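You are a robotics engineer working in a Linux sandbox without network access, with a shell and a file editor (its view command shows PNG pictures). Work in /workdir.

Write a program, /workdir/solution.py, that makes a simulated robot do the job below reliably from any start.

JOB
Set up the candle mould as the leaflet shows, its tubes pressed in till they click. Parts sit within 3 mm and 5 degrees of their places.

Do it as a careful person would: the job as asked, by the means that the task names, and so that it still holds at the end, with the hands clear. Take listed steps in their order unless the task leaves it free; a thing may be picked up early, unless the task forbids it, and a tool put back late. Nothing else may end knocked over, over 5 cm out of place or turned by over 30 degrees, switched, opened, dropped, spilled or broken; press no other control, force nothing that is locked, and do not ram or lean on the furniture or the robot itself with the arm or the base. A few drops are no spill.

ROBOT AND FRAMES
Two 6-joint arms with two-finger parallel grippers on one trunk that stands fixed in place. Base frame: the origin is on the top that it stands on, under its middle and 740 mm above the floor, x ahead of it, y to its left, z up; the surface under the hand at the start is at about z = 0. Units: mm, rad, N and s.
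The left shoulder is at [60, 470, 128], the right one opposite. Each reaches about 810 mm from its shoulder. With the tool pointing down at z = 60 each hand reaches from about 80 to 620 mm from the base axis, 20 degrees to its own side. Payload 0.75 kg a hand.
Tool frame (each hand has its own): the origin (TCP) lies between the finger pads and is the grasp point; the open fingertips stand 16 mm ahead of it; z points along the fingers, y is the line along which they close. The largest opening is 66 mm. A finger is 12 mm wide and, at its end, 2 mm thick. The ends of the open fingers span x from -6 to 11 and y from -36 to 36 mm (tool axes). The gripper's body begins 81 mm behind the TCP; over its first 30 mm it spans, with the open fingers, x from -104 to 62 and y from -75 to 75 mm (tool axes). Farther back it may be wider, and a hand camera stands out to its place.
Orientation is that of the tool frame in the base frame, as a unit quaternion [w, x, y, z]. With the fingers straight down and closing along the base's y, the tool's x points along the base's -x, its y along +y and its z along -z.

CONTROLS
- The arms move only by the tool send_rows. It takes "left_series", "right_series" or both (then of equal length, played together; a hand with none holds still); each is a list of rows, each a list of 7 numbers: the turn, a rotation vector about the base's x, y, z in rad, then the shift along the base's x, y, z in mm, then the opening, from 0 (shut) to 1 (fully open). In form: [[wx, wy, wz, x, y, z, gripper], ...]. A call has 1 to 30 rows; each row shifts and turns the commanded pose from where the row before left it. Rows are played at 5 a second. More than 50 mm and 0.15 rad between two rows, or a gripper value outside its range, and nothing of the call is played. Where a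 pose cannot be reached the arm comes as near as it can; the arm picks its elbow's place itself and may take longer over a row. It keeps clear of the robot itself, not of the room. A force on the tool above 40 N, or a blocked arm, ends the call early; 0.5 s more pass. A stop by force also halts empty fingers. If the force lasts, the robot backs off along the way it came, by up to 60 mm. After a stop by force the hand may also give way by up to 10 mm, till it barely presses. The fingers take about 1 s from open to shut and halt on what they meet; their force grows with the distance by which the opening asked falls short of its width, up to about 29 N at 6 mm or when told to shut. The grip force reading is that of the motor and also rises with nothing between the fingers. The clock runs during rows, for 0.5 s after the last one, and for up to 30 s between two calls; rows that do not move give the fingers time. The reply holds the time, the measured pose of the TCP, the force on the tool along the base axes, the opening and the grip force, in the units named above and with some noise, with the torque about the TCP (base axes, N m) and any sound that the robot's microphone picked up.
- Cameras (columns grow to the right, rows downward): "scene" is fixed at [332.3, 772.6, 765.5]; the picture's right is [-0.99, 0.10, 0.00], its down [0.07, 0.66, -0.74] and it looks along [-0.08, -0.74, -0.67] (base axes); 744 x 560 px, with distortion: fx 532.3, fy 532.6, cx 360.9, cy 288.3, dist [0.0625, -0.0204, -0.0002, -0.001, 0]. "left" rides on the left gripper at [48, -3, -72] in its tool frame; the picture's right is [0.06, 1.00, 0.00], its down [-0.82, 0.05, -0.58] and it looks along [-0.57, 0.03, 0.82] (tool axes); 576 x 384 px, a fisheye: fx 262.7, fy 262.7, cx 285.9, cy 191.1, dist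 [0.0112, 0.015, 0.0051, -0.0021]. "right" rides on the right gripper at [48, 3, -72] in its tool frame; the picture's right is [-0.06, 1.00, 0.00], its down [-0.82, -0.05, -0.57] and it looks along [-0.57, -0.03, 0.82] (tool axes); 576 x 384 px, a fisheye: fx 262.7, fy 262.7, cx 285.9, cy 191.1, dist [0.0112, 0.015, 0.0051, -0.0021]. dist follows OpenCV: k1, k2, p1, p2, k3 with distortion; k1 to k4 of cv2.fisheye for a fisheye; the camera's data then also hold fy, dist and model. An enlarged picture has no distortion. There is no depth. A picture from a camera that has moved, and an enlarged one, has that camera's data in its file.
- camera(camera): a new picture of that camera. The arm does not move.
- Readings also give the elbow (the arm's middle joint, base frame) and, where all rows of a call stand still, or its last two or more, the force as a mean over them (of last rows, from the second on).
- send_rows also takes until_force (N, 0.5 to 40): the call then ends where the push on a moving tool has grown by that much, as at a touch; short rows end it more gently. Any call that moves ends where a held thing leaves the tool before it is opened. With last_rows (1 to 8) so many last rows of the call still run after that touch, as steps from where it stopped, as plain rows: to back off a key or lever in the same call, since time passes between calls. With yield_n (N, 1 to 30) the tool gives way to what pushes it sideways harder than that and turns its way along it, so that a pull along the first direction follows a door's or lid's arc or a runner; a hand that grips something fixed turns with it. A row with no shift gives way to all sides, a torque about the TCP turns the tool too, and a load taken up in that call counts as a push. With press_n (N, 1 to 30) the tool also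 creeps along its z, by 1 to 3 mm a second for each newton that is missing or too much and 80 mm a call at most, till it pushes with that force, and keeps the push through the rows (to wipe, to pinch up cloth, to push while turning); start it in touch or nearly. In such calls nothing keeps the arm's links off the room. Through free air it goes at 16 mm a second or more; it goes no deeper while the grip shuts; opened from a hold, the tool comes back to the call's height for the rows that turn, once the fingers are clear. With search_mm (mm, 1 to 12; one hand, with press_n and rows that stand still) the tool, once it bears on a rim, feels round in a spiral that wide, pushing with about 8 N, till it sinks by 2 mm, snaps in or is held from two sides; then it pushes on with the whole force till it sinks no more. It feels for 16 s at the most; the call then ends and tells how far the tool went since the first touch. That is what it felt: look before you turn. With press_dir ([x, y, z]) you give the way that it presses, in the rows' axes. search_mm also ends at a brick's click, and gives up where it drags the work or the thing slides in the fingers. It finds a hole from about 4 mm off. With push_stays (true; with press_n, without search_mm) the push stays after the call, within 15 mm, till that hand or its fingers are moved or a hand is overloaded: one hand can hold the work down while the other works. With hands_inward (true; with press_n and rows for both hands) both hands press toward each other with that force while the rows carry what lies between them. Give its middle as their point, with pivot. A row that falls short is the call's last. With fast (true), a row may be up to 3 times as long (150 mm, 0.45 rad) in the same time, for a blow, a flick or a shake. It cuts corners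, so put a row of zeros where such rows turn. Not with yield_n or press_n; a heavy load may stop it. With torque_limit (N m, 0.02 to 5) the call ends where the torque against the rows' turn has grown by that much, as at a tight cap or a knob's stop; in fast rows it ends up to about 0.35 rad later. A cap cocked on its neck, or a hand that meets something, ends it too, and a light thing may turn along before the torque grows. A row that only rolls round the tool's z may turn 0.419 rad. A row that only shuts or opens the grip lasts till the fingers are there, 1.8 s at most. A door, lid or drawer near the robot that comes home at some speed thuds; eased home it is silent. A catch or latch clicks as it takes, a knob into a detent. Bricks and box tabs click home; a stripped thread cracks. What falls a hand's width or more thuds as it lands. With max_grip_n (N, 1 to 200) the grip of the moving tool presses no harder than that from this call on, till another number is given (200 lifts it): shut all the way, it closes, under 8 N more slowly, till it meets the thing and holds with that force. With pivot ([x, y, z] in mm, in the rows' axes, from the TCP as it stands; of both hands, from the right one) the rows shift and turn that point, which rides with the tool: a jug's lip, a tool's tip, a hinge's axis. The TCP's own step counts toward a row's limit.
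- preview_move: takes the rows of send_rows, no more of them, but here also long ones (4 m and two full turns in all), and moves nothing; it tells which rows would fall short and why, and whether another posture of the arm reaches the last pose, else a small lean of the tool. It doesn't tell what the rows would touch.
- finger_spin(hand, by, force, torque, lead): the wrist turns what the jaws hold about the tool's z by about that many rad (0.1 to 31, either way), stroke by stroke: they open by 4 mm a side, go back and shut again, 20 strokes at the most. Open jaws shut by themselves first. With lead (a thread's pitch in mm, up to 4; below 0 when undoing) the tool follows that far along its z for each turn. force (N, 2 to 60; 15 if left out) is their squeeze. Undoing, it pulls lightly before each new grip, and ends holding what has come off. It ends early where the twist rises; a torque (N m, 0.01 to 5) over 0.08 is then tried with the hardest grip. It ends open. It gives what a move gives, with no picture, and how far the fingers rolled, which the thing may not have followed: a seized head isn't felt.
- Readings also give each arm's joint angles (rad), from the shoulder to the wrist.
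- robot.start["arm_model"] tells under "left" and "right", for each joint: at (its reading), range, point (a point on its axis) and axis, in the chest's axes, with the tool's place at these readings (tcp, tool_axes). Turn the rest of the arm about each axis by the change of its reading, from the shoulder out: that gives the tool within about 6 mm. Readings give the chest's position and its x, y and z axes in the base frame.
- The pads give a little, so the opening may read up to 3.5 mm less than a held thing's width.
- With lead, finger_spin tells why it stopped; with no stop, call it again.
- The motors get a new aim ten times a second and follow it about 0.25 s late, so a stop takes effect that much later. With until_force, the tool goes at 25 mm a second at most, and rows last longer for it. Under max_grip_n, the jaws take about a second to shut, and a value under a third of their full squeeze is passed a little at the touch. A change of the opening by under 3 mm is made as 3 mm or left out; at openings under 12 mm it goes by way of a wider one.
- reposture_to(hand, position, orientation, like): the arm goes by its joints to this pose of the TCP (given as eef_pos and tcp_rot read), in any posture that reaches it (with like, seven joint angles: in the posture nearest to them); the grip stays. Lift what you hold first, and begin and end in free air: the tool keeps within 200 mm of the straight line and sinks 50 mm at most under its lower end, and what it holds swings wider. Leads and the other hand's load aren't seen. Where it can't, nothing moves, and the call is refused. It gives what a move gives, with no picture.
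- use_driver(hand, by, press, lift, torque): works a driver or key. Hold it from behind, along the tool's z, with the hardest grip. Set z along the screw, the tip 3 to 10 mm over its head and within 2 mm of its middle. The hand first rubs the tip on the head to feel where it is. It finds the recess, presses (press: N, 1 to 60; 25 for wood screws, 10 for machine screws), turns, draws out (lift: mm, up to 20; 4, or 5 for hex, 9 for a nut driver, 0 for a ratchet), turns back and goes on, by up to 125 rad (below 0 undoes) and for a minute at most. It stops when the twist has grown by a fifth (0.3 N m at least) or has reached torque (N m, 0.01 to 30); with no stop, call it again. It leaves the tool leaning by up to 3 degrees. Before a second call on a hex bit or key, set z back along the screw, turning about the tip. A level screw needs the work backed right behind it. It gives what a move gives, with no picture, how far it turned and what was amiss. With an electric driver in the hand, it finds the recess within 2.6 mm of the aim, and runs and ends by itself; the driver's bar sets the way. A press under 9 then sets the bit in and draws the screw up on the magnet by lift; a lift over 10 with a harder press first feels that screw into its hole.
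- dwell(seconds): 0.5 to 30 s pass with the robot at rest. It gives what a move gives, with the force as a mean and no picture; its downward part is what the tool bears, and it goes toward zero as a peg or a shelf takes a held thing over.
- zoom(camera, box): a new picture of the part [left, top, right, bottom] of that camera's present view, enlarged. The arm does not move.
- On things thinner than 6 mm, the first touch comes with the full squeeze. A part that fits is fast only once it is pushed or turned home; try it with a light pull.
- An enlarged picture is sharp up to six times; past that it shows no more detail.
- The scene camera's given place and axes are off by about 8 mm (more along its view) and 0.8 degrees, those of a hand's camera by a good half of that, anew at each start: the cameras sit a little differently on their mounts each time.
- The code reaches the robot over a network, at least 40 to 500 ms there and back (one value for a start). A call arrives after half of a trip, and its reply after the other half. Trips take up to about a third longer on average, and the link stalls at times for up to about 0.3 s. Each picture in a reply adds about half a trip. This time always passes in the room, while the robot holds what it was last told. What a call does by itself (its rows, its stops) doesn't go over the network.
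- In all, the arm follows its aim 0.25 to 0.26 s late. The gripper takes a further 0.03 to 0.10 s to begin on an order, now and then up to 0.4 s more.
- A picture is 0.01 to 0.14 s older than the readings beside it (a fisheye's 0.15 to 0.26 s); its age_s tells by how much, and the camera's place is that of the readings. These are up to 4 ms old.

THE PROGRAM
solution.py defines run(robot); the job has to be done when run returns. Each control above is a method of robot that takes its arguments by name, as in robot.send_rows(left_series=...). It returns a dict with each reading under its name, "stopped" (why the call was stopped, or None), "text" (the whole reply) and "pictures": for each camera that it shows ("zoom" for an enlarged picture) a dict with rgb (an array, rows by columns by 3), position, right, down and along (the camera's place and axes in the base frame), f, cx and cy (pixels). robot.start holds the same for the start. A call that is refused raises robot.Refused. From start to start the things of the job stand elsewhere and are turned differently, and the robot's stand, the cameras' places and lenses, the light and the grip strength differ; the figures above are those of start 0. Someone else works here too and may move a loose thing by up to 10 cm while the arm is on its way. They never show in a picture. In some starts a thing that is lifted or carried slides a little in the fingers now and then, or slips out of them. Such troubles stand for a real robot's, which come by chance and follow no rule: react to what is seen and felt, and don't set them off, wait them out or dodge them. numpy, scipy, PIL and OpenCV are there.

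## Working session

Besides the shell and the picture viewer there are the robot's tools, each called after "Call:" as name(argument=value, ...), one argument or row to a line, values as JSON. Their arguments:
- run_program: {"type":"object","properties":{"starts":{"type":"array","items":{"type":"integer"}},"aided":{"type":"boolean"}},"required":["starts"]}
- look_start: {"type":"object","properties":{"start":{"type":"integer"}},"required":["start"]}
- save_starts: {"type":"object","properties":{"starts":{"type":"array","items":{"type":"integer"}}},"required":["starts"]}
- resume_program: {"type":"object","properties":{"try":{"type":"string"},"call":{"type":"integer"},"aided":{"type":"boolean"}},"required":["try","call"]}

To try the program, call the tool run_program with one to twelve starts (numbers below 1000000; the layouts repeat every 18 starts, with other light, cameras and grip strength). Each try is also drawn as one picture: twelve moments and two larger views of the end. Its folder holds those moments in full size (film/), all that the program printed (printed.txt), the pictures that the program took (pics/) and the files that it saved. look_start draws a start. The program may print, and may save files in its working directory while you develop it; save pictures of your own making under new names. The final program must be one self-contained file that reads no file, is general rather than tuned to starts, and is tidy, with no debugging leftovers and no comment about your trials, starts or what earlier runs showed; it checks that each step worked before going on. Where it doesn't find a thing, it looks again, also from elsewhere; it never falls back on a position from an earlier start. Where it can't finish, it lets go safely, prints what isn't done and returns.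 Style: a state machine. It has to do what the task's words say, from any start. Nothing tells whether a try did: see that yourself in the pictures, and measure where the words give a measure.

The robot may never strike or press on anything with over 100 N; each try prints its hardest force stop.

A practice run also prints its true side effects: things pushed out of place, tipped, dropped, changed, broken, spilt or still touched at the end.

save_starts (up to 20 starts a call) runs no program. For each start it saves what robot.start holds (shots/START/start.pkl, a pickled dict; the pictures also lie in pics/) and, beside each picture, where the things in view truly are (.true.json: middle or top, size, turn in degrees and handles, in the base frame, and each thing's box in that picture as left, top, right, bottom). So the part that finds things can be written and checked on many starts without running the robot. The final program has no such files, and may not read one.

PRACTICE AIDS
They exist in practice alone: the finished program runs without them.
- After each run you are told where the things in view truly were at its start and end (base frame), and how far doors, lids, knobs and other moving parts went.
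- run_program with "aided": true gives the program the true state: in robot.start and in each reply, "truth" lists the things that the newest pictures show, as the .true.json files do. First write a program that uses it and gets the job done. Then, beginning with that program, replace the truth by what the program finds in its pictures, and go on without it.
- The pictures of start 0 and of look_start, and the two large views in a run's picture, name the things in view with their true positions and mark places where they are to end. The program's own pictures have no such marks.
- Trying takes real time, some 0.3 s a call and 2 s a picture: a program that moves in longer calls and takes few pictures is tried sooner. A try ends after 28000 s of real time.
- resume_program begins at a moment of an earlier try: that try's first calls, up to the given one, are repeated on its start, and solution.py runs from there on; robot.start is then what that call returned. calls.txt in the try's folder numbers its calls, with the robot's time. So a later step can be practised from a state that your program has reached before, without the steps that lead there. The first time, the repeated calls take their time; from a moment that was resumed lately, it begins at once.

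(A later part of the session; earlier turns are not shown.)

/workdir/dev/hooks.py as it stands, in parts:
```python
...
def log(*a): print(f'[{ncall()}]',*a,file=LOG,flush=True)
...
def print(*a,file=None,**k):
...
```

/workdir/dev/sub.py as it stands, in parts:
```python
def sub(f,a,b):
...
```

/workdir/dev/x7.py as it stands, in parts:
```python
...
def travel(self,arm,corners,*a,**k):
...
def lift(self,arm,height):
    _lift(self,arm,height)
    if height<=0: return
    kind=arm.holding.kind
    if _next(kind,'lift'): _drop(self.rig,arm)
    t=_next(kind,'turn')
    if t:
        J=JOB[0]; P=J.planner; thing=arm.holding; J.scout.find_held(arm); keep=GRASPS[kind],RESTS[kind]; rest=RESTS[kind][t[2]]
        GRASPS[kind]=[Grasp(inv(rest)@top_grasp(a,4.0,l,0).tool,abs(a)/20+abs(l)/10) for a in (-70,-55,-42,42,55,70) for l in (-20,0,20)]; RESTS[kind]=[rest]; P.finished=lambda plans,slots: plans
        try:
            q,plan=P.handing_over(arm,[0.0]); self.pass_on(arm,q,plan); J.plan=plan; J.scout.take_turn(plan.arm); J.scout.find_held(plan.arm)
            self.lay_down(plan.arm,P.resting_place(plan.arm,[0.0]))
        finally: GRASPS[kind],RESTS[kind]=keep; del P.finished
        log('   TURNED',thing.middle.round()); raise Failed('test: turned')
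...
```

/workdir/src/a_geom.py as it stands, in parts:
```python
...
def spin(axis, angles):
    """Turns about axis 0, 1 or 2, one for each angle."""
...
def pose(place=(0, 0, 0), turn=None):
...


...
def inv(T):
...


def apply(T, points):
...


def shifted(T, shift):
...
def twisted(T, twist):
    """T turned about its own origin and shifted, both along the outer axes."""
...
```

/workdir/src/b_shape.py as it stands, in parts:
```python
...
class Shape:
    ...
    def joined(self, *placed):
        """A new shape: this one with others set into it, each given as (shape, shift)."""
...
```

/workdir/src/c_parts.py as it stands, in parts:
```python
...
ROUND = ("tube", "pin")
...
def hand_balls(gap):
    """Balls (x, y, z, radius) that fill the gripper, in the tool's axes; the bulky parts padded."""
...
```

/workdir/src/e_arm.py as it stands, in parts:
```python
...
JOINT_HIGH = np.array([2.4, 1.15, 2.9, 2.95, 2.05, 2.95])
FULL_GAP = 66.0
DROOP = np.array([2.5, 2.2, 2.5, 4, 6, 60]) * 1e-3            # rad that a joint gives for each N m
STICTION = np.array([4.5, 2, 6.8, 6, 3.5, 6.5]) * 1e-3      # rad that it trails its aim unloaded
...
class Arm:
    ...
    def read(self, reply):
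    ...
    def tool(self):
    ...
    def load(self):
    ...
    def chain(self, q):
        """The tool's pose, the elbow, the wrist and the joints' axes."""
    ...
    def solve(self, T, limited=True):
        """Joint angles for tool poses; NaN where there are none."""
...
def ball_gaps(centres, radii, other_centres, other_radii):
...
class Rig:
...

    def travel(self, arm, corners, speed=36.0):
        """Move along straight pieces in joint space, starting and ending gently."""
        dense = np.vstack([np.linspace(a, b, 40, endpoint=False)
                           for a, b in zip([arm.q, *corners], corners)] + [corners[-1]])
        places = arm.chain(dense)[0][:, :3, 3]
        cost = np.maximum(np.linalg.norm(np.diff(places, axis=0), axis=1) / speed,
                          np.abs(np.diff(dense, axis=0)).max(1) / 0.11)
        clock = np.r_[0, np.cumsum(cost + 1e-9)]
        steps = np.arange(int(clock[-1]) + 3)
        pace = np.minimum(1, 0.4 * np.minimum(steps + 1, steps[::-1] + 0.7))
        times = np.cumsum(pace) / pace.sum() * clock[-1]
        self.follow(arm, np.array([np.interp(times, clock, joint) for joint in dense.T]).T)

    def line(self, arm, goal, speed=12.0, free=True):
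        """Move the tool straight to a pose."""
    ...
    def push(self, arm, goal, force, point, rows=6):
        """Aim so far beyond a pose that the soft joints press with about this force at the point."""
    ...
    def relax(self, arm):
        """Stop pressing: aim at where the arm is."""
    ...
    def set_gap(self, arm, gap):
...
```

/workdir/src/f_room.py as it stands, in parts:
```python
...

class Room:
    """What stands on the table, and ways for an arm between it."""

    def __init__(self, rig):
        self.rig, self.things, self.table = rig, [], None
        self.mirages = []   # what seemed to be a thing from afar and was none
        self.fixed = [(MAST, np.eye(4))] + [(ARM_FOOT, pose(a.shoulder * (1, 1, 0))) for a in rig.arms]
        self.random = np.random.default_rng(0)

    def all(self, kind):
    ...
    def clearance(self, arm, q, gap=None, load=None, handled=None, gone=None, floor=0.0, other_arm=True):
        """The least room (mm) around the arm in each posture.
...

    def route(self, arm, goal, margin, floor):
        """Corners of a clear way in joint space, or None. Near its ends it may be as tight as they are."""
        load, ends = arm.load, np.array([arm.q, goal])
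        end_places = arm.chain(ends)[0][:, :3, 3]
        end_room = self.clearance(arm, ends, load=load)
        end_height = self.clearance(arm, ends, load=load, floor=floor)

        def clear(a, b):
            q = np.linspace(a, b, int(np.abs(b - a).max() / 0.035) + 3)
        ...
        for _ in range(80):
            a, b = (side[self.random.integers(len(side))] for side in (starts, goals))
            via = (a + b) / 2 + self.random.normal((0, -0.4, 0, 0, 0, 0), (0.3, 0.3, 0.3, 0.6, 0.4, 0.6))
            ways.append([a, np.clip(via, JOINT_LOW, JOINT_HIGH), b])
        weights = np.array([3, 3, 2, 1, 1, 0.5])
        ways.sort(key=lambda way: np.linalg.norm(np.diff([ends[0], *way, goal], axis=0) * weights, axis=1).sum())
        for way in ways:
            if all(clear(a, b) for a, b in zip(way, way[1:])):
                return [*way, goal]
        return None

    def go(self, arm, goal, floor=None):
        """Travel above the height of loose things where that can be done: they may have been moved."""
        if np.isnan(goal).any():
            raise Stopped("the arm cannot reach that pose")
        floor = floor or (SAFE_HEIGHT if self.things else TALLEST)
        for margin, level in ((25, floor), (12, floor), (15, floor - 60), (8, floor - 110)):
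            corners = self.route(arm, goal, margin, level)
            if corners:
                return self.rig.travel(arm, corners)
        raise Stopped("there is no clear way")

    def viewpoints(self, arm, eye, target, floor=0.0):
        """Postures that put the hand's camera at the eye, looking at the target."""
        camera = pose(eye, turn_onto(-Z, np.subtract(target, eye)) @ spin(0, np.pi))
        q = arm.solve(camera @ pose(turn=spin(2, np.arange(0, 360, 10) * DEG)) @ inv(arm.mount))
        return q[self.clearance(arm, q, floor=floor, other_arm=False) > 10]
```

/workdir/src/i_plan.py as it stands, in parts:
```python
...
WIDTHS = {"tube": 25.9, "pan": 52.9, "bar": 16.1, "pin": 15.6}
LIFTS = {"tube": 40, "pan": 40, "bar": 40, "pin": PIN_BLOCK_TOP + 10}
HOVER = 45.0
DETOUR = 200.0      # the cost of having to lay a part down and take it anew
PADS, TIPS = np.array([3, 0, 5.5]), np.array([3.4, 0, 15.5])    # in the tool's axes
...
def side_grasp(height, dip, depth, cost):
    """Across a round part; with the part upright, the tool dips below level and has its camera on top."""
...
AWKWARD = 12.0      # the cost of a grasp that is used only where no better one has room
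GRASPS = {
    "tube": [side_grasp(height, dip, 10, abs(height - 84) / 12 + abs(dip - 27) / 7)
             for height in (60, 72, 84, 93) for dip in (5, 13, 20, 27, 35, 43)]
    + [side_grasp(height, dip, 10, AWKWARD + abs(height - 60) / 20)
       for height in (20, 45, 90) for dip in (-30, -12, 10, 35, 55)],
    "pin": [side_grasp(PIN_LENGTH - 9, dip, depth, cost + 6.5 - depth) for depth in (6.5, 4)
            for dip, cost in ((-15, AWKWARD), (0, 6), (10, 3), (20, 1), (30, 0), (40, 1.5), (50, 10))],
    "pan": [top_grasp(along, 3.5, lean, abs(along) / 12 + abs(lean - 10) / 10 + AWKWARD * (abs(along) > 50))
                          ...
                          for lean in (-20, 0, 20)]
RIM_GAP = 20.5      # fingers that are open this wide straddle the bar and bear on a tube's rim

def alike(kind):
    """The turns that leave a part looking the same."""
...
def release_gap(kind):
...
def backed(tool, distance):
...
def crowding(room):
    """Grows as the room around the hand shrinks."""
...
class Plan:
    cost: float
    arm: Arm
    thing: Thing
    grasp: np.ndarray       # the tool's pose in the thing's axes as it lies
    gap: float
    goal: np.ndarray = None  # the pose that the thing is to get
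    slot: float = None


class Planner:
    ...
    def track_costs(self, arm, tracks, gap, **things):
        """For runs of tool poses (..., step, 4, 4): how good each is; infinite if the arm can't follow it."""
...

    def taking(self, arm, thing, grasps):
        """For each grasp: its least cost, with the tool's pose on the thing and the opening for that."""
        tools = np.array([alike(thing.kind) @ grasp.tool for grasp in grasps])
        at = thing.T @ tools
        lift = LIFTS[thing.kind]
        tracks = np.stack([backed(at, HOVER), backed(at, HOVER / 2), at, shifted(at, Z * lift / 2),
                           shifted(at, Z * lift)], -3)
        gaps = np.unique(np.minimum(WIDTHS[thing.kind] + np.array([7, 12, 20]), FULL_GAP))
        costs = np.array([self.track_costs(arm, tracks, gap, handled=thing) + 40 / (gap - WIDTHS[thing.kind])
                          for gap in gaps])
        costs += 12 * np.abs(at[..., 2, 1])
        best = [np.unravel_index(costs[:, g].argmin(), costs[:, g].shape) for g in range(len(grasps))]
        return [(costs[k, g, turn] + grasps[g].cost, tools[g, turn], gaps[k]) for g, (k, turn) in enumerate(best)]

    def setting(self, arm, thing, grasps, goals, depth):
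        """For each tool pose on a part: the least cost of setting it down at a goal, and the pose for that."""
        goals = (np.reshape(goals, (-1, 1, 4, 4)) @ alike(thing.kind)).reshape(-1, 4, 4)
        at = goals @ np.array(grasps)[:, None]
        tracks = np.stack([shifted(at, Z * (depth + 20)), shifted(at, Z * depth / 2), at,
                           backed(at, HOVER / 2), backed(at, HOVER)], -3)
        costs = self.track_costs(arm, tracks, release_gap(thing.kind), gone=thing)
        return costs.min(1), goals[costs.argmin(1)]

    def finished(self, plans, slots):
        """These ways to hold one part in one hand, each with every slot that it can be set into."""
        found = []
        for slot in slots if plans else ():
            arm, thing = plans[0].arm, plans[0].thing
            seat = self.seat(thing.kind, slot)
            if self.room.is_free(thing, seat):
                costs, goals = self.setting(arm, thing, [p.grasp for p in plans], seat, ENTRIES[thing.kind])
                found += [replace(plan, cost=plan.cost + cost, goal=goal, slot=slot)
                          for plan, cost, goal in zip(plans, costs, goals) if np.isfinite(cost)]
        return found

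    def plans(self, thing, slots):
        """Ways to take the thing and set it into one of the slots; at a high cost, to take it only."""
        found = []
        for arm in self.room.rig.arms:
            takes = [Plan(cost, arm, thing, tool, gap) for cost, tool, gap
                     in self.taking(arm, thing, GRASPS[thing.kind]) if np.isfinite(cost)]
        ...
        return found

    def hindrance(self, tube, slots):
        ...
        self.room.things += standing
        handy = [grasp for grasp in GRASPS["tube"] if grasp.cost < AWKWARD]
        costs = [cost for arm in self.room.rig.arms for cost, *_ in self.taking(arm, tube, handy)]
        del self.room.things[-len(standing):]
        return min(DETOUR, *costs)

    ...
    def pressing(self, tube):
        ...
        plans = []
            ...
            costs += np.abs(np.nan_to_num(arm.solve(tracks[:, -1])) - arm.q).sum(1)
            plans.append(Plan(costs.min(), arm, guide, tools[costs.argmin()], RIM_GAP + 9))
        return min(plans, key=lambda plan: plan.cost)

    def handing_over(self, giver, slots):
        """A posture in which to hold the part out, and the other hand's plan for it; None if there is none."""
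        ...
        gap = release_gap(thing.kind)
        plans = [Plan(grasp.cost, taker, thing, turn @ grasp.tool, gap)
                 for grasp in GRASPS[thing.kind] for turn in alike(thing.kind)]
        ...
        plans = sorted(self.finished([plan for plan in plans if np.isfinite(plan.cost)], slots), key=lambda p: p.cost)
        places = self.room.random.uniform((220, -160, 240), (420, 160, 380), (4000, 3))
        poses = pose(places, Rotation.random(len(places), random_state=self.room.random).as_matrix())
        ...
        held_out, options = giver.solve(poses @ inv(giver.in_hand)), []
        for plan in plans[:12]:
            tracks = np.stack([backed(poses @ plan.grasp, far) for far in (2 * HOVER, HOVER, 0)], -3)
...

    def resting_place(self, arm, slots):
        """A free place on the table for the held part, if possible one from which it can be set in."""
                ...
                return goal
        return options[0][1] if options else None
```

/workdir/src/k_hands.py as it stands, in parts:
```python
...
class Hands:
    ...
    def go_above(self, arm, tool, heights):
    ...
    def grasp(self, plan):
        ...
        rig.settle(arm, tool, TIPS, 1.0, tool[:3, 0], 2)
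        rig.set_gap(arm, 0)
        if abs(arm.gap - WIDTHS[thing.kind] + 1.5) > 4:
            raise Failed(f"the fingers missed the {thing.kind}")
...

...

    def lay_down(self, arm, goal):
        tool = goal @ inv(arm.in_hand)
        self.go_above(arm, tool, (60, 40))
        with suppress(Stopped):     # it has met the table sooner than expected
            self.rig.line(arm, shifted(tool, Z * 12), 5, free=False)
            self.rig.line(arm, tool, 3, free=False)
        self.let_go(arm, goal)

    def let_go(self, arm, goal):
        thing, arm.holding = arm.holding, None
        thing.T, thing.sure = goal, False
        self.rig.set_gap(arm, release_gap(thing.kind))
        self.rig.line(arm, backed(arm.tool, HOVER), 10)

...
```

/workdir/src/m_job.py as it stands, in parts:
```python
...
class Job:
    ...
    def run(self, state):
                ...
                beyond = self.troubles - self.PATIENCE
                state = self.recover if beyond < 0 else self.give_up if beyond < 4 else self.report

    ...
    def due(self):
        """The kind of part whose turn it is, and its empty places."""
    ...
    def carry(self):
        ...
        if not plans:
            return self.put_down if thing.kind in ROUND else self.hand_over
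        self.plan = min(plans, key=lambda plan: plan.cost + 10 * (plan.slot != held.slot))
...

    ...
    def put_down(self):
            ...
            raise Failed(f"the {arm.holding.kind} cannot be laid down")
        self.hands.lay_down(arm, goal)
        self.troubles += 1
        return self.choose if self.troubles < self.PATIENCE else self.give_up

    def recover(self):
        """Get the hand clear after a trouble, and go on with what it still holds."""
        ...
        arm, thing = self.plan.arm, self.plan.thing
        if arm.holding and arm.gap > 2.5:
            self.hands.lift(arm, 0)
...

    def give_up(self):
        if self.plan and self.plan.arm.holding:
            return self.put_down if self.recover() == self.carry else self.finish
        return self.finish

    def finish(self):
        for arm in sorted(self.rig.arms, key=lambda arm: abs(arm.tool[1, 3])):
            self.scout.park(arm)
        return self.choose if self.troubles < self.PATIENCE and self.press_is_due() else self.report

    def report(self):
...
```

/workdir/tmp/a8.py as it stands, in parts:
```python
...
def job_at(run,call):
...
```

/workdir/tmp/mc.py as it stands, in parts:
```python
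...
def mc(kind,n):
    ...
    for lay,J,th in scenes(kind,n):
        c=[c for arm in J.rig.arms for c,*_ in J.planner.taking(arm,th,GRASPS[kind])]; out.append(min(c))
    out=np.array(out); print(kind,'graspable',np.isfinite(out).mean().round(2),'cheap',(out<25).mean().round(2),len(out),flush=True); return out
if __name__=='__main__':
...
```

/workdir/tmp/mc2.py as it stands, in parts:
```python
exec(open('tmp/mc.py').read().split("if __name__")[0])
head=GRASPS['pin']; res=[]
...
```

```bash
cd /workdir; python3 - <<'E'
import sys; sys.path.insert(0,'dev')
from sub import *
f='src/i_plan.py'
sub(f,'''RIM_GAP = 20.5 ''','''SHAFT_WIDTH = 3.8   # a fallen pin whose head is hemmed in is taken by its shaft
SHAFT_GRASPS = [side_grasp(height, dip, 3, AWKWARD + abs(height - 85) / 12 + abs(dip) / 15)
                for height in (20, 42, 65, 85, 105, 120) for dip in (-45, -25, 0, 25, 45)]
RIM_GAP = 20.5 ''')
sub(f,'''            for dip, cost in ((-15, AWKWARD), (0, 6), (10, 3), (20, 1), (30, 0), (40, 1.5), (50, 10))],''',
'''            for dip, cost in ((-40, AWKWARD), (-15, AWKWARD), (0, 6), (10, 3), (20, 1), (30, 0), (40, 1.5), (50, 10))],''')
sub(f,'''    gap: float
    goal: np.ndarray = None ''','''    gap: float              # the opening with which the fingers come
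    width: float            # of what they close on
    goal: np.ndarray = None ''')
between(f,'    def taking(self','    def setting(','''    def taking(self, arm, thing, grasps, width, floor=0.0):
        """For each grasp that has room, the best plan to take the thing with it."""
        tools = np.array([alike(thing.kind) @ grasp.tool for grasp in grasps])
        at = thing.T @ tools
        lift = LIFTS[thing.kind]
        tracks = np.stack([backed(at, HOVER), backed(at, HOVER / 2), at, shifted(at, Z * lift / 2),
                           shifted(at, Z * lift)], -3)
        gaps = np.unique(np.minimum(width + np.array([7, 12, 20]), FULL_GAP))
        costs = np.array([self.track_costs(arm, tracks, gap, handled=thing, floor=floor) + 40 / (gap - width)
                          for gap in gaps])
        costs += 12 * np.abs(at[..., 2, 1])
        best = [np.unravel_index(costs[:, g].argmin(), costs[:, g].shape) for g in range(len(grasps))]
        return [Plan(costs[k, g, turn] + grasps[g].cost, arm, thing, tools[g, turn], gaps[k], width)
                for g, (k, turn) in enumerate(best) if np.isfinite(costs[k, g, turn])]

''')
between(f,'''            takes = [Plan(cost, arm, thing, tool, gap)''','''        return found

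    def hindrance''','''            takes = self.taking(arm, thing, GRASPS[thing.kind], WIDTHS[thing.kind])
            found += self.finished(takes, slots)
            if thing.kind == "pin" and not thing.upright:
                takes += self.taking(arm, thing, SHAFT_GRASPS, SHAFT_WIDTH, floor=-2.5)
            found += [replace(plan, cost=plan.cost + DETOUR) for plan in takes]
''')
sub(f,'''        costs = [cost for arm in self.room.rig.arms for cost, *_ in self.taking(arm, tube, handy)]
''','''        costs = [plan.cost for arm in self.room.rig.arms for plan in self.taking(arm, tube, handy, WIDTHS["tube"])]
''')
sub(f,"return min(DETOUR, *costs)","return min([DETOUR, *costs])")
sub(f,"tools[costs.argmin()], RIM_GAP + 9))","tools[costs.argmin()], RIM_GAP + 9, RIM_GAP))")
between(f,'''        plans = [Plan(grasp.cost, taker''','''        places = self.room''','''        plans = [Plan(grasp.cost, taker, thing, grasp.tool, gap, WIDTHS[thing.kind]) for grasp in GRASPS[thing.kind]]
        plans = [replace(plan, grasp=turn @ plan.grasp)
                 for plan in self.finished(plans, slots[:1]) for turn in alike(thing.kind)[::1 + (thing.kind in ROUND)]]
        own, other = hand_balls(gap), hand_balls(gap + 10)
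        for plan in plans:
            tools = giver.in_hand @ np.array([plan.grasp, backed(plan.grasp, HOVER)])
            between = ball_gaps(apply(tools, own[:, :3]), own[:, 3], other[:, :3], other[:, 3]).min()
            plan.cost += 3 * crowding(between - 6)
        plans = sorted((plan for plan in plans if np.isfinite(plan.cost)), key=lambda plan: plan.cost)
''')
sub(f,"for plan in plans[:12]:","for plan in plans[:16]:")
f='src/k_hands.py'
sub(f,'''        rig.set_gap(arm, 0)
        if abs(arm.gap - WIDTHS[thing.kind] + 1.5) > 4:''','''        if plan.width == SHAFT_WIDTH:   # only fingertips that touch the table reach round it
            rig.push(arm, tool, -Z * 7, apply(tool, TIPS))
            rig.relax(arm)
        rig.set_gap(arm, 0)
        if abs(arm.gap - plan.width + 1.5) > 4 or arm.gap < SHUT:''')
sub('src/e_arm.py','''FULL_GAP = 66.0
''','''FULL_GAP, SHUT = 66.0, 1.0      # the opening reads less than SHUT with nothing between the fingers
''')
f='src/m_job.py'
sub(f,"arm.gap > 2.5","arm.gap > SHUT")
sub(f,"self.rig.set_gap(arm, release_gap(thing.kind))","self.rig.set_gap(arm, self.plan.gap)")
sub(f,"return self.put_down if thing.kind in ROUND else self.hand_over",'return self.put_down if thing.kind == "tube" else self.hand_over')
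f='src/f_room.py'
sub(f,'''                return [*way, goal]
        return None
''','''                return [*way, goal]
        return self.grope(arm, ends, clear) if thorough else None

    def grope(self, arm, ends, clear):
        """Grow ways out of both ends by small random moves of the tool, till two of them can be joined."""
        trees = [[end] for end in ends[:, None].tolist()]
        for attempt in range(1500):
            own, other = trees[attempt % 2], trees[1 - attempt % 2]
            way = own[int(len(own) * self.random.random() ** 0.5)]
            move = self.random.normal((0, 0, 0, 0, 0, 20), (0.25, 0.25, 0.25, 40, 40, 30))
            q = arm.solve(twisted(arm.chain(way[-1])[0], move))
            if not np.isnan(q).any() and clear(np.array(way[-1]), q):
                own.append([*way, q])
                rest = min(other, key=lambda rest: np.abs(rest[-1] - q).sum())
                if clear(q, np.array(rest[-1])):
                    return (own[-1] + rest[::-1])[::-1 if attempt % 2 else 1][1:]
        return None
''')
sub(f,"def route(self, arm, goal, margin, floor):","def route(self, arm, goal, margin, floor, thorough):")
sub(f,'''        for margin, level in ((25, floor), (12, floor), (15, floor - 60), (8, floor - 110)):
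            corners = self.route(arm, goal, margin, level)''','''        for margin, lower, thorough in ((25, 0, False), (12, 0, False), (15, 60, False), (8, 110, False), (8, 140, True)):
            corners = self.route(arm, goal, margin, floor - lower, thorough)''')
sub('tmp/mc.py',"c=[c for arm in J.rig.arms for c,*_ in J.planner.taking(arm,th,GRASPS[kind])]; out.append(min(c))","out.append(min([np.inf]+[p.cost for p in J.planner.plans(th,[0.0] if kind in('pan','bar') else J.due()[1])]))")
sub('tmp/mc.py',"(out<25)","(out<200)")
E
cat > tmp/a9.py <<'E'
exec(open('tmp/a8.py').read())
import re
for run in ('027_start90','027_start92','027_start95'):
    txt=open(f'runs/{run}/out.txt').read(); n=int(re.findall(r'\[(\d+)\] PRINT (?:choose: no hand|carry: there is)',txt)[0])
    J=job_at(run,n); pin=[t for t in J.room.all('pin') if t.slot is None and not t.upright][0]; t=time.time()
    P=J.planner.plans(pin,J.due()[1]); p=min(P,key=lambda p:p.cost); print(run,len(P),p.cost,p.arm.name,p.width,p.gap,p.grasp[:3,3],(pin.T@p.grasp)[:3,2],time.time()-t); t=time.time()
    a=p.arm; a.holding,a.in_hand=pin,inv(p.grasp)
    r=J.planner.handing_over(a,J.due()[1]); print('  ',r and (r[1].cost,r[1].grasp[:3,2]),time.time()-t)
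run='027_start91'; txt=open(f'runs/{run}/out.txt').read(); n=int(re.findall(r'\[(\d+)\] PRINT (?:choose: no hand|carry: there is)',txt)[0])
J=job_at(run,n); a=J.plan.arm; print(a.tool[:3,3],J.room.clearance(a,a.q,load=a.load))
J.rig.travel=lambda arm,c: print(len(c),arm.chain(np.array(c))[0][:,:3,3].round())
for k in range(3):
    t=time.time()
    try: J.room.go(a,a.solve(pose((330, a.side * 450, 330), spin(1, np.pi - 0.5))))
    except Stopped as e: print(e)
    print(time.time()-t)
E
python3 tmp/a9.py; python3 - <<'E'
import sys; sys.path.insert(0,'/workdir/dev')
import pickle
L=pickle.load(open('/workdir/runs/027_start94/log.pkl','rb'))
print(sorted({r[h+'_opening'] for n,k,r in L for h in('left','right') if h+'_opening' in r})[:12])
E
```

```text
027_start90 10 229.8248606291274 right 3.8 15.8 [-10.83   6.25  61.6 ] [-0.16  0.48 -0.87] 2.255493640899658
   (np.float64(8.77768587665204), array([-0.43,  0.75, -0.5 ])) 1.6971724033355713
027_start92 6 232.53369299320357 left 3.8 10.8 [ -8.57  -4.95 111.64] [ 0.64  0.08 -0.76] 0.6056785583496094
   (np.float64(15.487857676041902), array([-0.38,  0.66, -0.64])) 1.5159666538238525
027_start95 6 232.7676955934524 right 3.8 10.8 [-11.06   6.38 122.2 ] [-0.51  0.3  -0.8 ] 1.4131062030792236
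   (np.float64(58.459470984999115), array([-0.66,  0.38, -0.64])) 0.3663673400878906
[-60.03 -83.52  79.15] 13.710759931014863
10 [[ -58. -162.  114.]
 [ -94. -123.  161.]
 [ -68.  -91.  197.]
 [ -99. -123.  208.]
 [ -84. -100.  310.]
 [ -78.  -88.  359.]
 [ -73. -114.  370.]
 [ 365. -452.  335.]
 [ 350. -428.  311.]
 [ 330. -450.  330.]]
9.06675910949707
17 [[-111.  -62.  120.]
 [ -92.  -81.  153.]
 [ -65.  -60.  141.]
 [-103.  -93.  137.]
 [-112.  -54.  209.]
 [-126.  -88.  259.]
 [-119.  -94.  308.]
 [-127.  -82.  311.]
 [-139.  -92.  342.]
 [-141. -105.  394.]
 [-107. -156.  364.]
 [ 260. -416.  424.]
 [ 309. -454.  399.]
 [ 352. -443.  394.]
 [ 345. -488.  343.]
 [ 328. -494.  331.]
 [ 330. -450.  330.]]
9.4923095703125
12 [[-119.  -93.  112.]
 [ -77. -184.  169.]
 [ 269. -379.  355.]
 [ 273. -406.  354.]
 [ 284. -349.  345.]
 [ 239. -364.  358.]
 [ 257. -338.  355.]
 [ 275. -298.  377.]
 [ 238. -330.  385.]
 [ 232. -414.  359.]
 [ 309. -484.  343.]
 [ 330. -450.  330.]]
9.882267951965332
[0.0, 14.3, 14.6, 15.1, 16.9, 17.4, 20.0, 20.8, 21.1, 25.0, 25.2, 29.1]
```

```bash
cd /workdir; python3 - <<'E'
import sys; sys.path.insert(0,'dev')
from sub import *
f='src/f_room.py'
sub(f,'''                    return (own[-1] + rest[::-1])[::-1 if attempt % 2 else 1][1:]
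        return None
''','''                    way = np.array(own[-1] + rest[::-1])
                    return list(shortened(way[::-1] if attempt % 2 else way, clear))
        return None
''')
sub(f,'''class Room:
''','''def shortened(way, clear):
    """The corners of a way, after its start, that cannot be skipped."""
    here = 0
    while here < len(way) - 1:
        here = next(k for k in range(len(way) - 1, here, -1) if k == here + 1 or clear(way[here], way[k]))
        yield way[here]


class Room:
''')
sub(f,"return self.rig.travel(arm, corners)","return self.rig.travel(arm, corners, 36 if margin > 10 else 12)")
sub('src/e_arm.py',"def travel(self, arm, corners, speed=36.0):","def travel(self, arm, corners, speed):")
sub('src/e_arm.py',"np.abs(np.diff(dense, axis=0)).max(1) / 0.11)","np.abs(np.diff(dense, axis=0)).max(1) / (speed * 3e-3))")
f='src/k_hands.py'
between(f,'    def lay_down(self','    def let_go','''    def lay_down(self, arm, goal):
        tool = goal @ inv(arm.in_hand)
        with suppress(Stopped):     # it has met the table sooner than expected
            self.rig.line(arm, shifted(tool, Z * 12), 5, free=False)
            self.rig.line(arm, tool, 3, free=False)
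        self.let_go(arm, goal)

''')
f='src/m_job.py'
sub(f,'''        self.hands.lay_down(arm, goal)
''','''        self.hands.go_above(arm, goal @ inv(arm.in_hand), (60, 40))
        self.hands.lay_down(arm, goal)
''')
between(f,'    def give_up(self):','    def finish','''    def give_up(self):
        """Lay down what a hand still holds: in a free place or, failing that, right below."""
        arm = self.plan and self.plan.arm
        if arm and arm.holding and self.troubles < self.PATIENCE + 2:
            return self.put_down if self.recover() == self.carry else self.finish
        if arm and arm.holding:
            self.hands.lay_down(arm, self.planner.place_below(arm))
        return self.finish

''')
sub(f,"self.give_up if beyond < 4 else","self.give_up if beyond < 5 else")
sub('src/i_plan.py','''        return options[0][1] if options else None
''','''        return options[0][1] if options else None

    def place_below(self, arm):
        """The held part's pose when it has been lowered as far as there is room."""
        drops = np.outer(np.arange(0, 600, 3), -Z)
        room = self.room.clearance(arm, arm.solve(shifted(arm.tool, drops), False), load=arm.load)
        return shifted(arm.carried, drops[np.argmax(room < min(room[0], 0) - 2)])
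''')
sub('dev/x7.py',"self.lay_down(plan.arm,P.resting_place(plan.arm,[0.0]))","g=P.resting_place(plan.arm,[0.0]); self.go_above(plan.arm,g@inv(plan.arm.in_hand),(60,40)); self.lay_down(plan.arm,g)")
E
cat > tmp/chaos.py <<'E'
{96:[('pin','drop',0.4),('pin','drop',0.5,1)],97:[('pin','drop',0.6),('pin','drop',0.2,1)],98:[('pin','drop',0.3,1),('pin','drop',0.7,1)],99:[('pin','drop',0.8),('pin','drop',0.5,1)],100:[('pin','drop',0.2),('pin','drop',0.6,1)],101:[('pin','drop',0.7,1),('pin','drop',0.9,1)]}
E
dev/build.sh dev/hooks.py dev/x7.py; rm -rf runs/0{01,02,03,04,05,06,07,08,09,10,11,12,13,14,16,17,18,19,20,21,22}_*; df -h /workdir | tail -1
```

```text
2440 solution.py
/dev/vda        252G  5.5G   76G   7% /
```

Call:
run_program(
  starts=[96,97,98,99,100,101],
)

```text
start 96: the program ran to its end; ended at 641 s after 264 calls; force stops 0; side effects: cm pin1 is still touched; picture: runs/028_start96/film.png
truly, at the start (base frame, mm): pouring pan middle [152.0, -255.0, 13.0], turned -11.0 degrees; wick bar middle [334.0, -180.0, 9.0], turned 130.0 degrees; wick pin middle [424.0, 238.0, 79.0], turned -81.0 degrees; wick pin middle [434.0, 179.0, 79.0], turned -81.0 degrees; wick pin middle [443.0, 120.0, 79.0], turned -81.0 degrees; mould tube middle [246.0, 104.0, 60.0], turned 52.0 degrees; mould tube middle [214.0, 35.0, 14.0], turned -35.0 degrees; mould tube middle [214.0, -71.0, 14.0], turned -3.0 degrees; pin block middle [432.0, 180.0, 25.0], turned -81.0 degrees; tube block middle [280.0, 320.0, 11.0], turned -90.0 degrees; leaflet middle [669.0, 22.0, 133.0], turned -85.0 degrees
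truly, at the end (base frame, mm): pouring pan middle [310.0, 50.0, 147.0], turned -90.0 degrees; wick bar middle [310.0, 51.0, 158.0], turned 90.0 degrees; wick pin middle [425.0, 238.0, 138.0], turned -80.0 degrees; wick pin middle [434.0, 179.0, 79.0], turned -81.0 degrees; wick pin middle [443.0, 120.0, 79.0], turned -81.0 degrees; mould tube middle [310.0, 50.0, 80.0], turned -43.0 degrees; mould tube middle [310.0, 110.0, 80.0], turned 8.0 degrees; mould tube middle [310.0, -10.0, 80.0], turned -148.0 degrees; pin block middle [432.0, 180.0, 25.0], turned -81.0 degrees; tube block middle [280.0, 320.0, 11.0], turned -90.0 degrees; leaflet middle [669.0, 22.0, 133.0], turned -85.0 degrees
take: the tube has been moved
choose: the tube is not where it was

start 97: the program ran to its end; ended at 486 s after 234 calls; force stops 0; side effects: cm pin1 is still touched; picture: runs/028_start97/film.png
truly, at the start (base frame, mm): pouring pan middle [183.0, -248.0, 13.0], turned -74.0 degrees; wick bar middle [156.0, 9.0, 9.0], turned -23.0 degrees; wick pin middle [509.0, 315.0, 79.0], turned -113.0 degrees; wick pin middle [485.0, 260.0, 79.0], turned -113.0 degrees; wick pin middle [462.0, 205.0, 79.0], turned -113.0 degrees; mould tube middle [369.0, 496.0, 14.0], turned 141.0 degrees; mould tube middle [300.0, 187.0, 14.0], turned 94.0 degrees; mould tube middle [129.0, 315.0, 14.0], turned -52.0 degrees; tube block middle [280.0, 320.0, 11.0], turned -90.0 degrees; pin block middle [484.0, 261.0, 25.0], turned -113.0 degrees
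truly, at the end (base frame, mm): pouring pan middle [310.0, 49.0, 147.0], turned 90.0 degrees; wick bar middle [309.0, 50.0, 158.0], turned -90.0 degrees; wick pin middle [508.0, 315.0, 139.0], turned -113.0 degrees; wick pin middle [485.0, 260.0, 79.0], turned -113.0 degrees; wick pin middle [462.0, 205.0, 79.0], turned -113.0 degrees; mould tube middle [310.0, 50.0, 80.0], turned -21.0 degrees; mould tube middle [310.0, -10.0, 80.0], turned -45.0 degrees; mould tube middle [310.0, 110.0, 80.0], turned -8.0 degrees; pin block middle [484.0, 261.0, 25.0], turned -113.0 degrees; tube block middle [280.0, 320.0, 11.0], turned -90.0 degrees; leaflet middle [693.0, -52.0, 133.0], turned -95.0 degrees

start 98: the program ran to its end; ended at 546 s after 263 calls; force stops 0; side effects: cm pin2 is still touched; picture: runs/028_start98/film.png
truly, at the start (base frame, mm): pouring pan middle [332.0, -291.0, 13.0], turned 103.0 degrees; wick bar middle [122.0, -112.0, 9.0], turned -113.0 degrees; wick pin middle [359.0, 254.0, 79.0], turned -91.0 degrees; wick pin middle [358.0, 194.0, 79.0], turned -91.0 degrees; wick pin middle [358.0, 134.0, 79.0], turned -91.0 degrees; mould tube middle [181.0, 41.0, 14.0], turned -122.0 degrees; mould tube middle [468.0, 39.0, 14.0], turned -91.0 degrees; mould tube middle [481.0, 272.0, 14.0], turned -129.0 degrees; pin block middle [357.0, 195.0, 25.0], turned -91.0 degrees; tube block middle [280.0, 220.0, 11.0], turned -90.0 degrees; leaflet middle [677.0, 26.0, 133.0], turned -92.0 degrees
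truly, at the end (base frame, mm): pouring pan middle [310.0, -50.0, 147.0], turned -90.0 degrees; wick bar middle [311.0, -50.0, 158.0], turned 90.0 degrees; wick pin middle [310.0, 10.0, 111.0], turned -59.0 degrees; wick pin middle [358.0, 193.0, 140.0], turned -90.0 degrees; wick pin middle [357.0, 134.0, 79.0], turned -90.0 degrees; mould tube middle [310.0, 10.0, 80.0], turned 59.0 degrees; mould tube middle [310.0, -110.0, 80.0], turned -28.0 degrees; mould tube middle [310.0, -50.0, 80.0], turned 88.0 degrees; pin block middle [356.0, 195.0, 25.0], turned -90.0 degrees; tube block middle [280.0, 220.0, 11.0], turned -90.0 degrees; leaflet middle [677.0, 26.0, 133.0], turned -92.0 degrees

start 99: the program ran to its end; ended at 570 s after 247 calls; force stops 0; side effects: cm pin1 is still touched; picture: runs/028_start99/film.png
truly, at the start (base frame, mm): pouring pan middle [165.0, -116.0, 13.0], turned 78.0 degrees; wick bar middle [303.0, -361.0, 9.0], turned 17.0 degrees; wick pin middle [522.0, 175.0, 79.0], turned -118.0 degrees; wick pin middle [494.0, 122.0, 79.0], turned -118.0 degrees; wick pin middle [465.0, 69.0, 79.0], turned -118.0 degrees; mould tube middle [160.0, 140.0, 14.0], turned 169.0 degrees; mould tube middle [231.0, 47.0, 14.0], turned -50.0 degrees; mould tube middle [369.0, 174.0, 14.0], turned 163.0 degrees; tube block middle [280.0, 220.0, 11.0], turned -90.0 degrees; pin block middle [493.0, 123.0, 25.0], turned -118.0 degrees; leaflet middle [711.0, -124.0, 133.0], turned -91.0 degrees
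truly, at the end (base frame, mm): pouring pan middle [310.0, -49.0, 147.0], turned -90.0 degrees; wick bar middle [310.0, -50.0, 158.0], turned -90.0 degrees; wick pin middle [522.0, 175.0, 143.0], turned -118.0 degrees; wick pin middle [494.0, 122.0, 79.0], turned -118.0 degrees; wick pin middle [465.0, 69.0, 79.0], turned -118.0 degrees; mould tube middle [310.0, 10.0, 80.0], turned -14.0 degrees; mould tube middle [310.0, -110.0, 80.0], turned 170.0 degrees; mould tube middle [310.0, -50.0, 80.0], turned -13.0 degrees; pin block middle [493.0, 123.0, 25.0], turned -118.0 degrees; tube block middle [280.0, 220.0, 11.0], turned -90.0 degrees; leaflet middle [711.0, -124.0, 133.0], turned -91.0 degrees

start 100: the program ran to its end; ended at 677 s after 290 calls; force stops 2, the hardest at 40 N; side effects: none; picture: runs/028_start100/film.png
truly, at the start (base frame, mm): pouring pan middle [47.0, -281.0, 13.0], turned -1.0 degrees; wick bar middle [343.0, -187.0, 9.0], turned 110.0 degrees; wick pin middle [296.0, 208.0, 79.0], turned -79.0 degrees; wick pin middle [308.0, 149.0, 79.0], turned -79.0 degrees; wick pin middle [320.0, 90.0, 79.0], turned -79.0 degrees; mould tube middle [66.0, 152.0, 14.0], turned 167.0 degrees; mould tube middle [180.0, 339.0, 14.0], turned -118.0 degrees; mould tube middle [311.0, -21.0, 14.0], turned -157.0 degrees; pin block middle [306.0, 149.0, 25.0], turned -79.0 degrees; tube block middle [180.0, 220.0, 11.0], turned -90.0 degrees
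truly, at the end (base frame, mm): pouring pan middle [47.0, -281.0, 13.0], turned -1.0 degrees; wick bar middle [343.0, -187.0, 9.0], turned 110.0 degrees; wick pin middle [296.0, 208.0, 79.0], turned -79.0 degrees; wick pin middle [308.0, 149.0, 79.0], turned -79.0 degrees; wick pin middle [320.0, 90.0, 79.0], turned -79.0 degrees; mould tube middle [210.0, 10.0, 80.0], turned -86.0 degrees; mould tube middle [523.0, 343.0, 14.0], turned 89.0 degrees; mould tube middle [210.0, -50.0, 80.0], turned 57.0 degrees; tube block middle [180.0, 220.0, 11.0], turned -90.0 degrees
carry: stopped in row 5 (left hand): the held thing left the tool; the commanded pose is now the measured one
set_in: the tube has shifted in the fingers
recover: stopped in row 8 (left hand): the force on the tool passed its limit at 40 N (the readings are from after the stop); the commanded pose is now the measured one
carry: the arm falls short of a pose
put_down: the arm falls short of a pose
put_down: the arm falls short of a pose
put_down: the arm falls short of a pose
put_down: the arm falls short of a pose
put_down: the arm falls short of a pose
carry: the arm falls short of a pose
carry: the arm falls short of a pose
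put_down: stopped in row 16 (left hand): the held thing left the tool; the commanded pose is now the measured one
Not done: 1 tube(s) not set in, 1 pan(s) not set in, 1 bar(s) not set in, 3 pin(s) not set in

start 101: the program ran to its end; ended at 580 s after 273 calls; force stops 0; side effects: cm pin2 is still touched; picture: runs/028_start101/film.png
truly, at the start (base frame, mm): pouring pan middle [272.0, -362.0, 13.0], turned 150.0 degrees; wick bar middle [409.0, -190.0, 9.0], turned 62.0 degrees; wick pin middle [316.0, 352.0, 79.0], turned -79.0 degrees; wick pin middle [328.0, 293.0, 79.0], turned -79.0 degrees; wick pin middle [339.0, 235.0, 79.0], turned -79.0 degrees; mould tube middle [401.0, 8.0, 14.0], turned -105.0 degrees; mould tube middle [223.0, 121.0, 60.0], turned 147.0 degrees; mould tube middle [448.0, 142.0, 14.0], turned 154.0 degrees; pin block middle [326.0, 294.0, 25.0], turned -79.0 degrees; tube block middle [230.0, 270.0, 11.0], turned -90.0 degrees; leaflet middle [662.0, -68.0, 133.0], turned -90.0 degrees
truly, at the end (base frame, mm): pouring pan middle [259.0, 0.0, 147.0], turned 90.0 degrees; wick bar middle [259.0, 0.0, 158.0], turned 89.0 degrees; wick pin middle [260.0, 60.0, 111.0], turned -79.0 degrees; wick pin middle [327.0, 293.0, 139.0], turned -79.0 degrees; wick pin middle [339.0, 234.0, 79.0], turned -79.0 degrees; mould tube middle [260.0, -60.0, 80.0], turned 180.0 degrees; mould tube middle [260.0, 0.0, 80.0], turned 57.0 degrees; mould tube middle [260.0, 60.0, 80.0], turned 49.0 degrees; pin block middle [326.0, 294.0, 25.0], turned -79.0 degrees; tube block middle [230.0, 270.0, 11.0], turned -90.0 degrees
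take: the tube has been moved
```

```bash
cd /workdir; ls; ls src dev tmp runs; cat dev/x7.py; cat tmp/chaos.py; tail -30 runs/028_start96/out.txt
```

```text
__pycache__
bak
dev
pics
runs
shots
solution.py
src
start0
tmp
dev:
__pycache__
build.sh
cam0.py
dv.py
e1.py
hooks.py
kin0.py
rec.py
sub.py
x1.py
x2.py
x3.py
x4.py
x5.py
x6.py
x7.py

runs:
015_start36
015_start37
015_start40
015_start42
015_start44
015_start47
023_start36
023_start37
023_start42
023_start47
024_start72
024_start73
024_start74
024_start75
024_start76
024_start77
025_start78
025_start79
025_start80
025_start81
025_start82
025_start83
026_start84
026_start85
026_start86
026_start87
026_start88
026_start89
027_start90
027_start91
027_start92
027_start93
027_start94
027_start95
028_start100
028_start101
028_start96
028_start97
028_start98
028_start99

src:
a_geom.py
b_shape.py
c_parts.py
d_view.py
e_arm.py
f_room.py
g_find.py
h_calib.py
i_plan.py
j_scout.py
k_hands.py
m_job.py

tmp:
a1.py
a2.py
a3.py
a4.py
a5.py
a6.py
a7.py
a8.py
a9.py
c1.py
c2.py
c3.py
c4.py
c5.py
c6.py
c7.py
chaos.py
g1.py
g2.py
g3.py
g4.py
g5.py
geo.pkl
heard.py
k1.pkl
k1.py
k2.py
k3.py
m.png
m1.png
m2.png
mc.py
mc2.py
mont.py
o.py
o1
o1.txt
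o2
o2.txt
p1.py
p2.py
resume
s1.py
s2.py
s3.py
s4.py
s5.py
s6.py
sum.sh
tile.py
tile0.png
tile1.png
tile2.png
tile3.png
tile4.png
txt.py
v1.py
# development only: make test situations by letting go of parts
START=int(os.getcwd().split('start')[-1]); TODO=list(eval(open('/workdir/tmp/chaos.py').read()).get(START,[]))
def _drop(rig,arm):
    log('   LETGO',arm.holding.kind,arm.carried[:3,3].round()); rig.play(arm,[arm.aim]*5,grip=1.0); rig.play(arm,[arm.aim]*6,grip=0.0)
    raise Stopped('test: let go')
def _next(kind,mode):
    for t in TODO:
        if t[0]==kind and t[1]==mode:
            if len(t)>3 and t[3]>0: TODO[TODO.index(t)]=(*t[:3],t[3]-1); return None
            TODO.remove(t); return t
_travel=Rig.travel
def travel(self,arm,corners,*a,**k):
    t=arm.holding and sys._getframe(2).f_code.co_name=='go_above' and sys._getframe(3).f_code.co_name=='carry' and _next(arm.holding.kind,'drop')
    if not t: return _travel(self,arm,corners,*a,**k)
    P=np.array([arm.q,*corners]); L=np.r_[0,np.cumsum(np.linalg.norm(np.diff(arm.chain(P)[0][:,:3,3],axis=0),axis=1)+1e-6)]; s=t[2]*L[-1]
    _travel(self,arm,[*P[1:][L[1:]<s],np.array([np.interp(s,L,j) for j in P.T])]); _drop(self,arm)
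Rig.travel=travel
_lift=Hands.lift
def lift(self,arm,height):
    _lift(self,arm,height)
    if height<=0: return
    kind=arm.holding.kind
    if _next(kind,'lift'): _drop(self.rig,arm)
    t=_next(kind,'turn')
    if t:
        J=JOB[0]; P=J.planner; thing=arm.holding; J.scout.find_held(arm); keep=GRASPS[kind],RESTS[kind]; rest=RESTS[kind][t[2]]
        GRASPS[kind]=[Grasp(inv(rest)@top_grasp(a,4.0,l,0).tool,abs(a)/20+abs(l)/10) for a in (-70,-55,-42,42,55,70) for l in (-20,0,20)]; RESTS[kind]=[rest]; P.finished=lambda plans,slots: plans
        try:
            q,plan=P.handing_over(arm,[0.0]); self.pass_on(arm,q,plan); J.plan=plan; J.scout.take_turn(plan.arm); J.scout.find_held(plan.arm)
            g=P.resting_place(plan.arm,[0.0]); self.go_above(plan.arm,g@inv(plan.arm.in_hand),(60,40)); self.lay_down(plan.arm,g)
        finally: GRASPS[kind],RESTS[kind]=keep; del P.finished
        log('   TURNED',thing.middle.round()); raise Failed('test: turned')
JOB=[None]; _init=Job.__init__
def init(self,r): _init(self,r); JOB[0]=self
Job.__init__=init
Hands.lift=lift
{96:[('pin','drop',0.4),('pin','drop',0.5,1)],97:[('pin','drop',0.6),('pin','drop',0.2,1)],98:[('pin','drop',0.3,1),('pin','drop',0.7,1)],99:[('pin','drop',0.8),('pin','drop',0.5,1)],100:[('pin','drop',0.2),('pin','drop',0.6,1)],101:[('pin','drop',0.7,1),('pin','drop',0.9,1)]}
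[249] >> take 604s c3 ('left', 'pin', array([420., 239., 145.]), 0.0, np.float64(8.2), np.float64(35.6))
[256]    fit79 measure pin 0.96 n152 m0.64 [-0.2  1.4  0.  -1.6  0.4  2.3]
[258]    fit80 measure pin 0.97 n148 m0.65 [-0.   0.   0.  -0.3 -0.6  0.1]
[260]    settle 2.5 -> [-0.3  0.1 -0.1] [-0.1  0.  -0.1] 2
[261]    settle 0.4 -> [ 0.4  0.  -0. ] [-0.2 -0.  -0.1] 0
[263] >> carry 640s c3 
[264]    fit81 measure_held pin 0.86 n193 m0.56 [ 0.1  0.   0.   0.1  0.2 -0. ]
[264] Traceback (most recent call last):
  File "solution.py", line 2396, in run
    J.run(getattr(J,getattr(J,'state_name','survey')))
    ~~~~~^^^^^^^^^^^^^^^^^^^^^^^^^^^^^^^^^^^^^^^^^^^^^
  File "solution.py", line 2078, in run
    state = state()
  File "solution.py", line 2372, in g
    r=f(self)
  File "solution.py", line 2174, in carry
    self.hands.go_above(arm, shifted(self.plan.goal @ held.grasp, Z * ENTRIES[thing.kind]), (35, 22))
    ~~~~~~~~~~~~~~~~~~~^^^^^^^^^^^^^^^^^^^^^^^^^^^^^^^^^^^^^^^^^^^^^^^^^^^^^^^^^^^^^^^^^^^^^^^^^^^^^^
  File "solution.py", line 1877, in go_above
    return self.room.go(arm, q)
           ~~~~~~~~~~~~^^^^^^^^
  File "solution.py", line 1073, in go
    return self.rig.travel(arm, corners, 36 if margin > 10 else 12)
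           ~~~~~~~~~~~~~~~^^^^^^^^^^^^^^^^^^^^^^^^^^^^^^^^^^^^^^^^^
  File "solution.py", line 2420, in travel
    _travel(self,arm,[*P[1:][L[1:]<s],np.array([np.interp(s,L,j) for j in P.T])]); _drop(self,arm)
    ~~~~~~~^^^^^^^^^^^^^^^^^^^^^^^^^^^^^^^^^^^^^^^^^^^^^^^^^^^^^^^^^^^^^^^^^^^^^^
TypeError: Rig.travel() missing 1 required positional argument: 'speed'

[264] END real 544 cpu 117 MB 442
```

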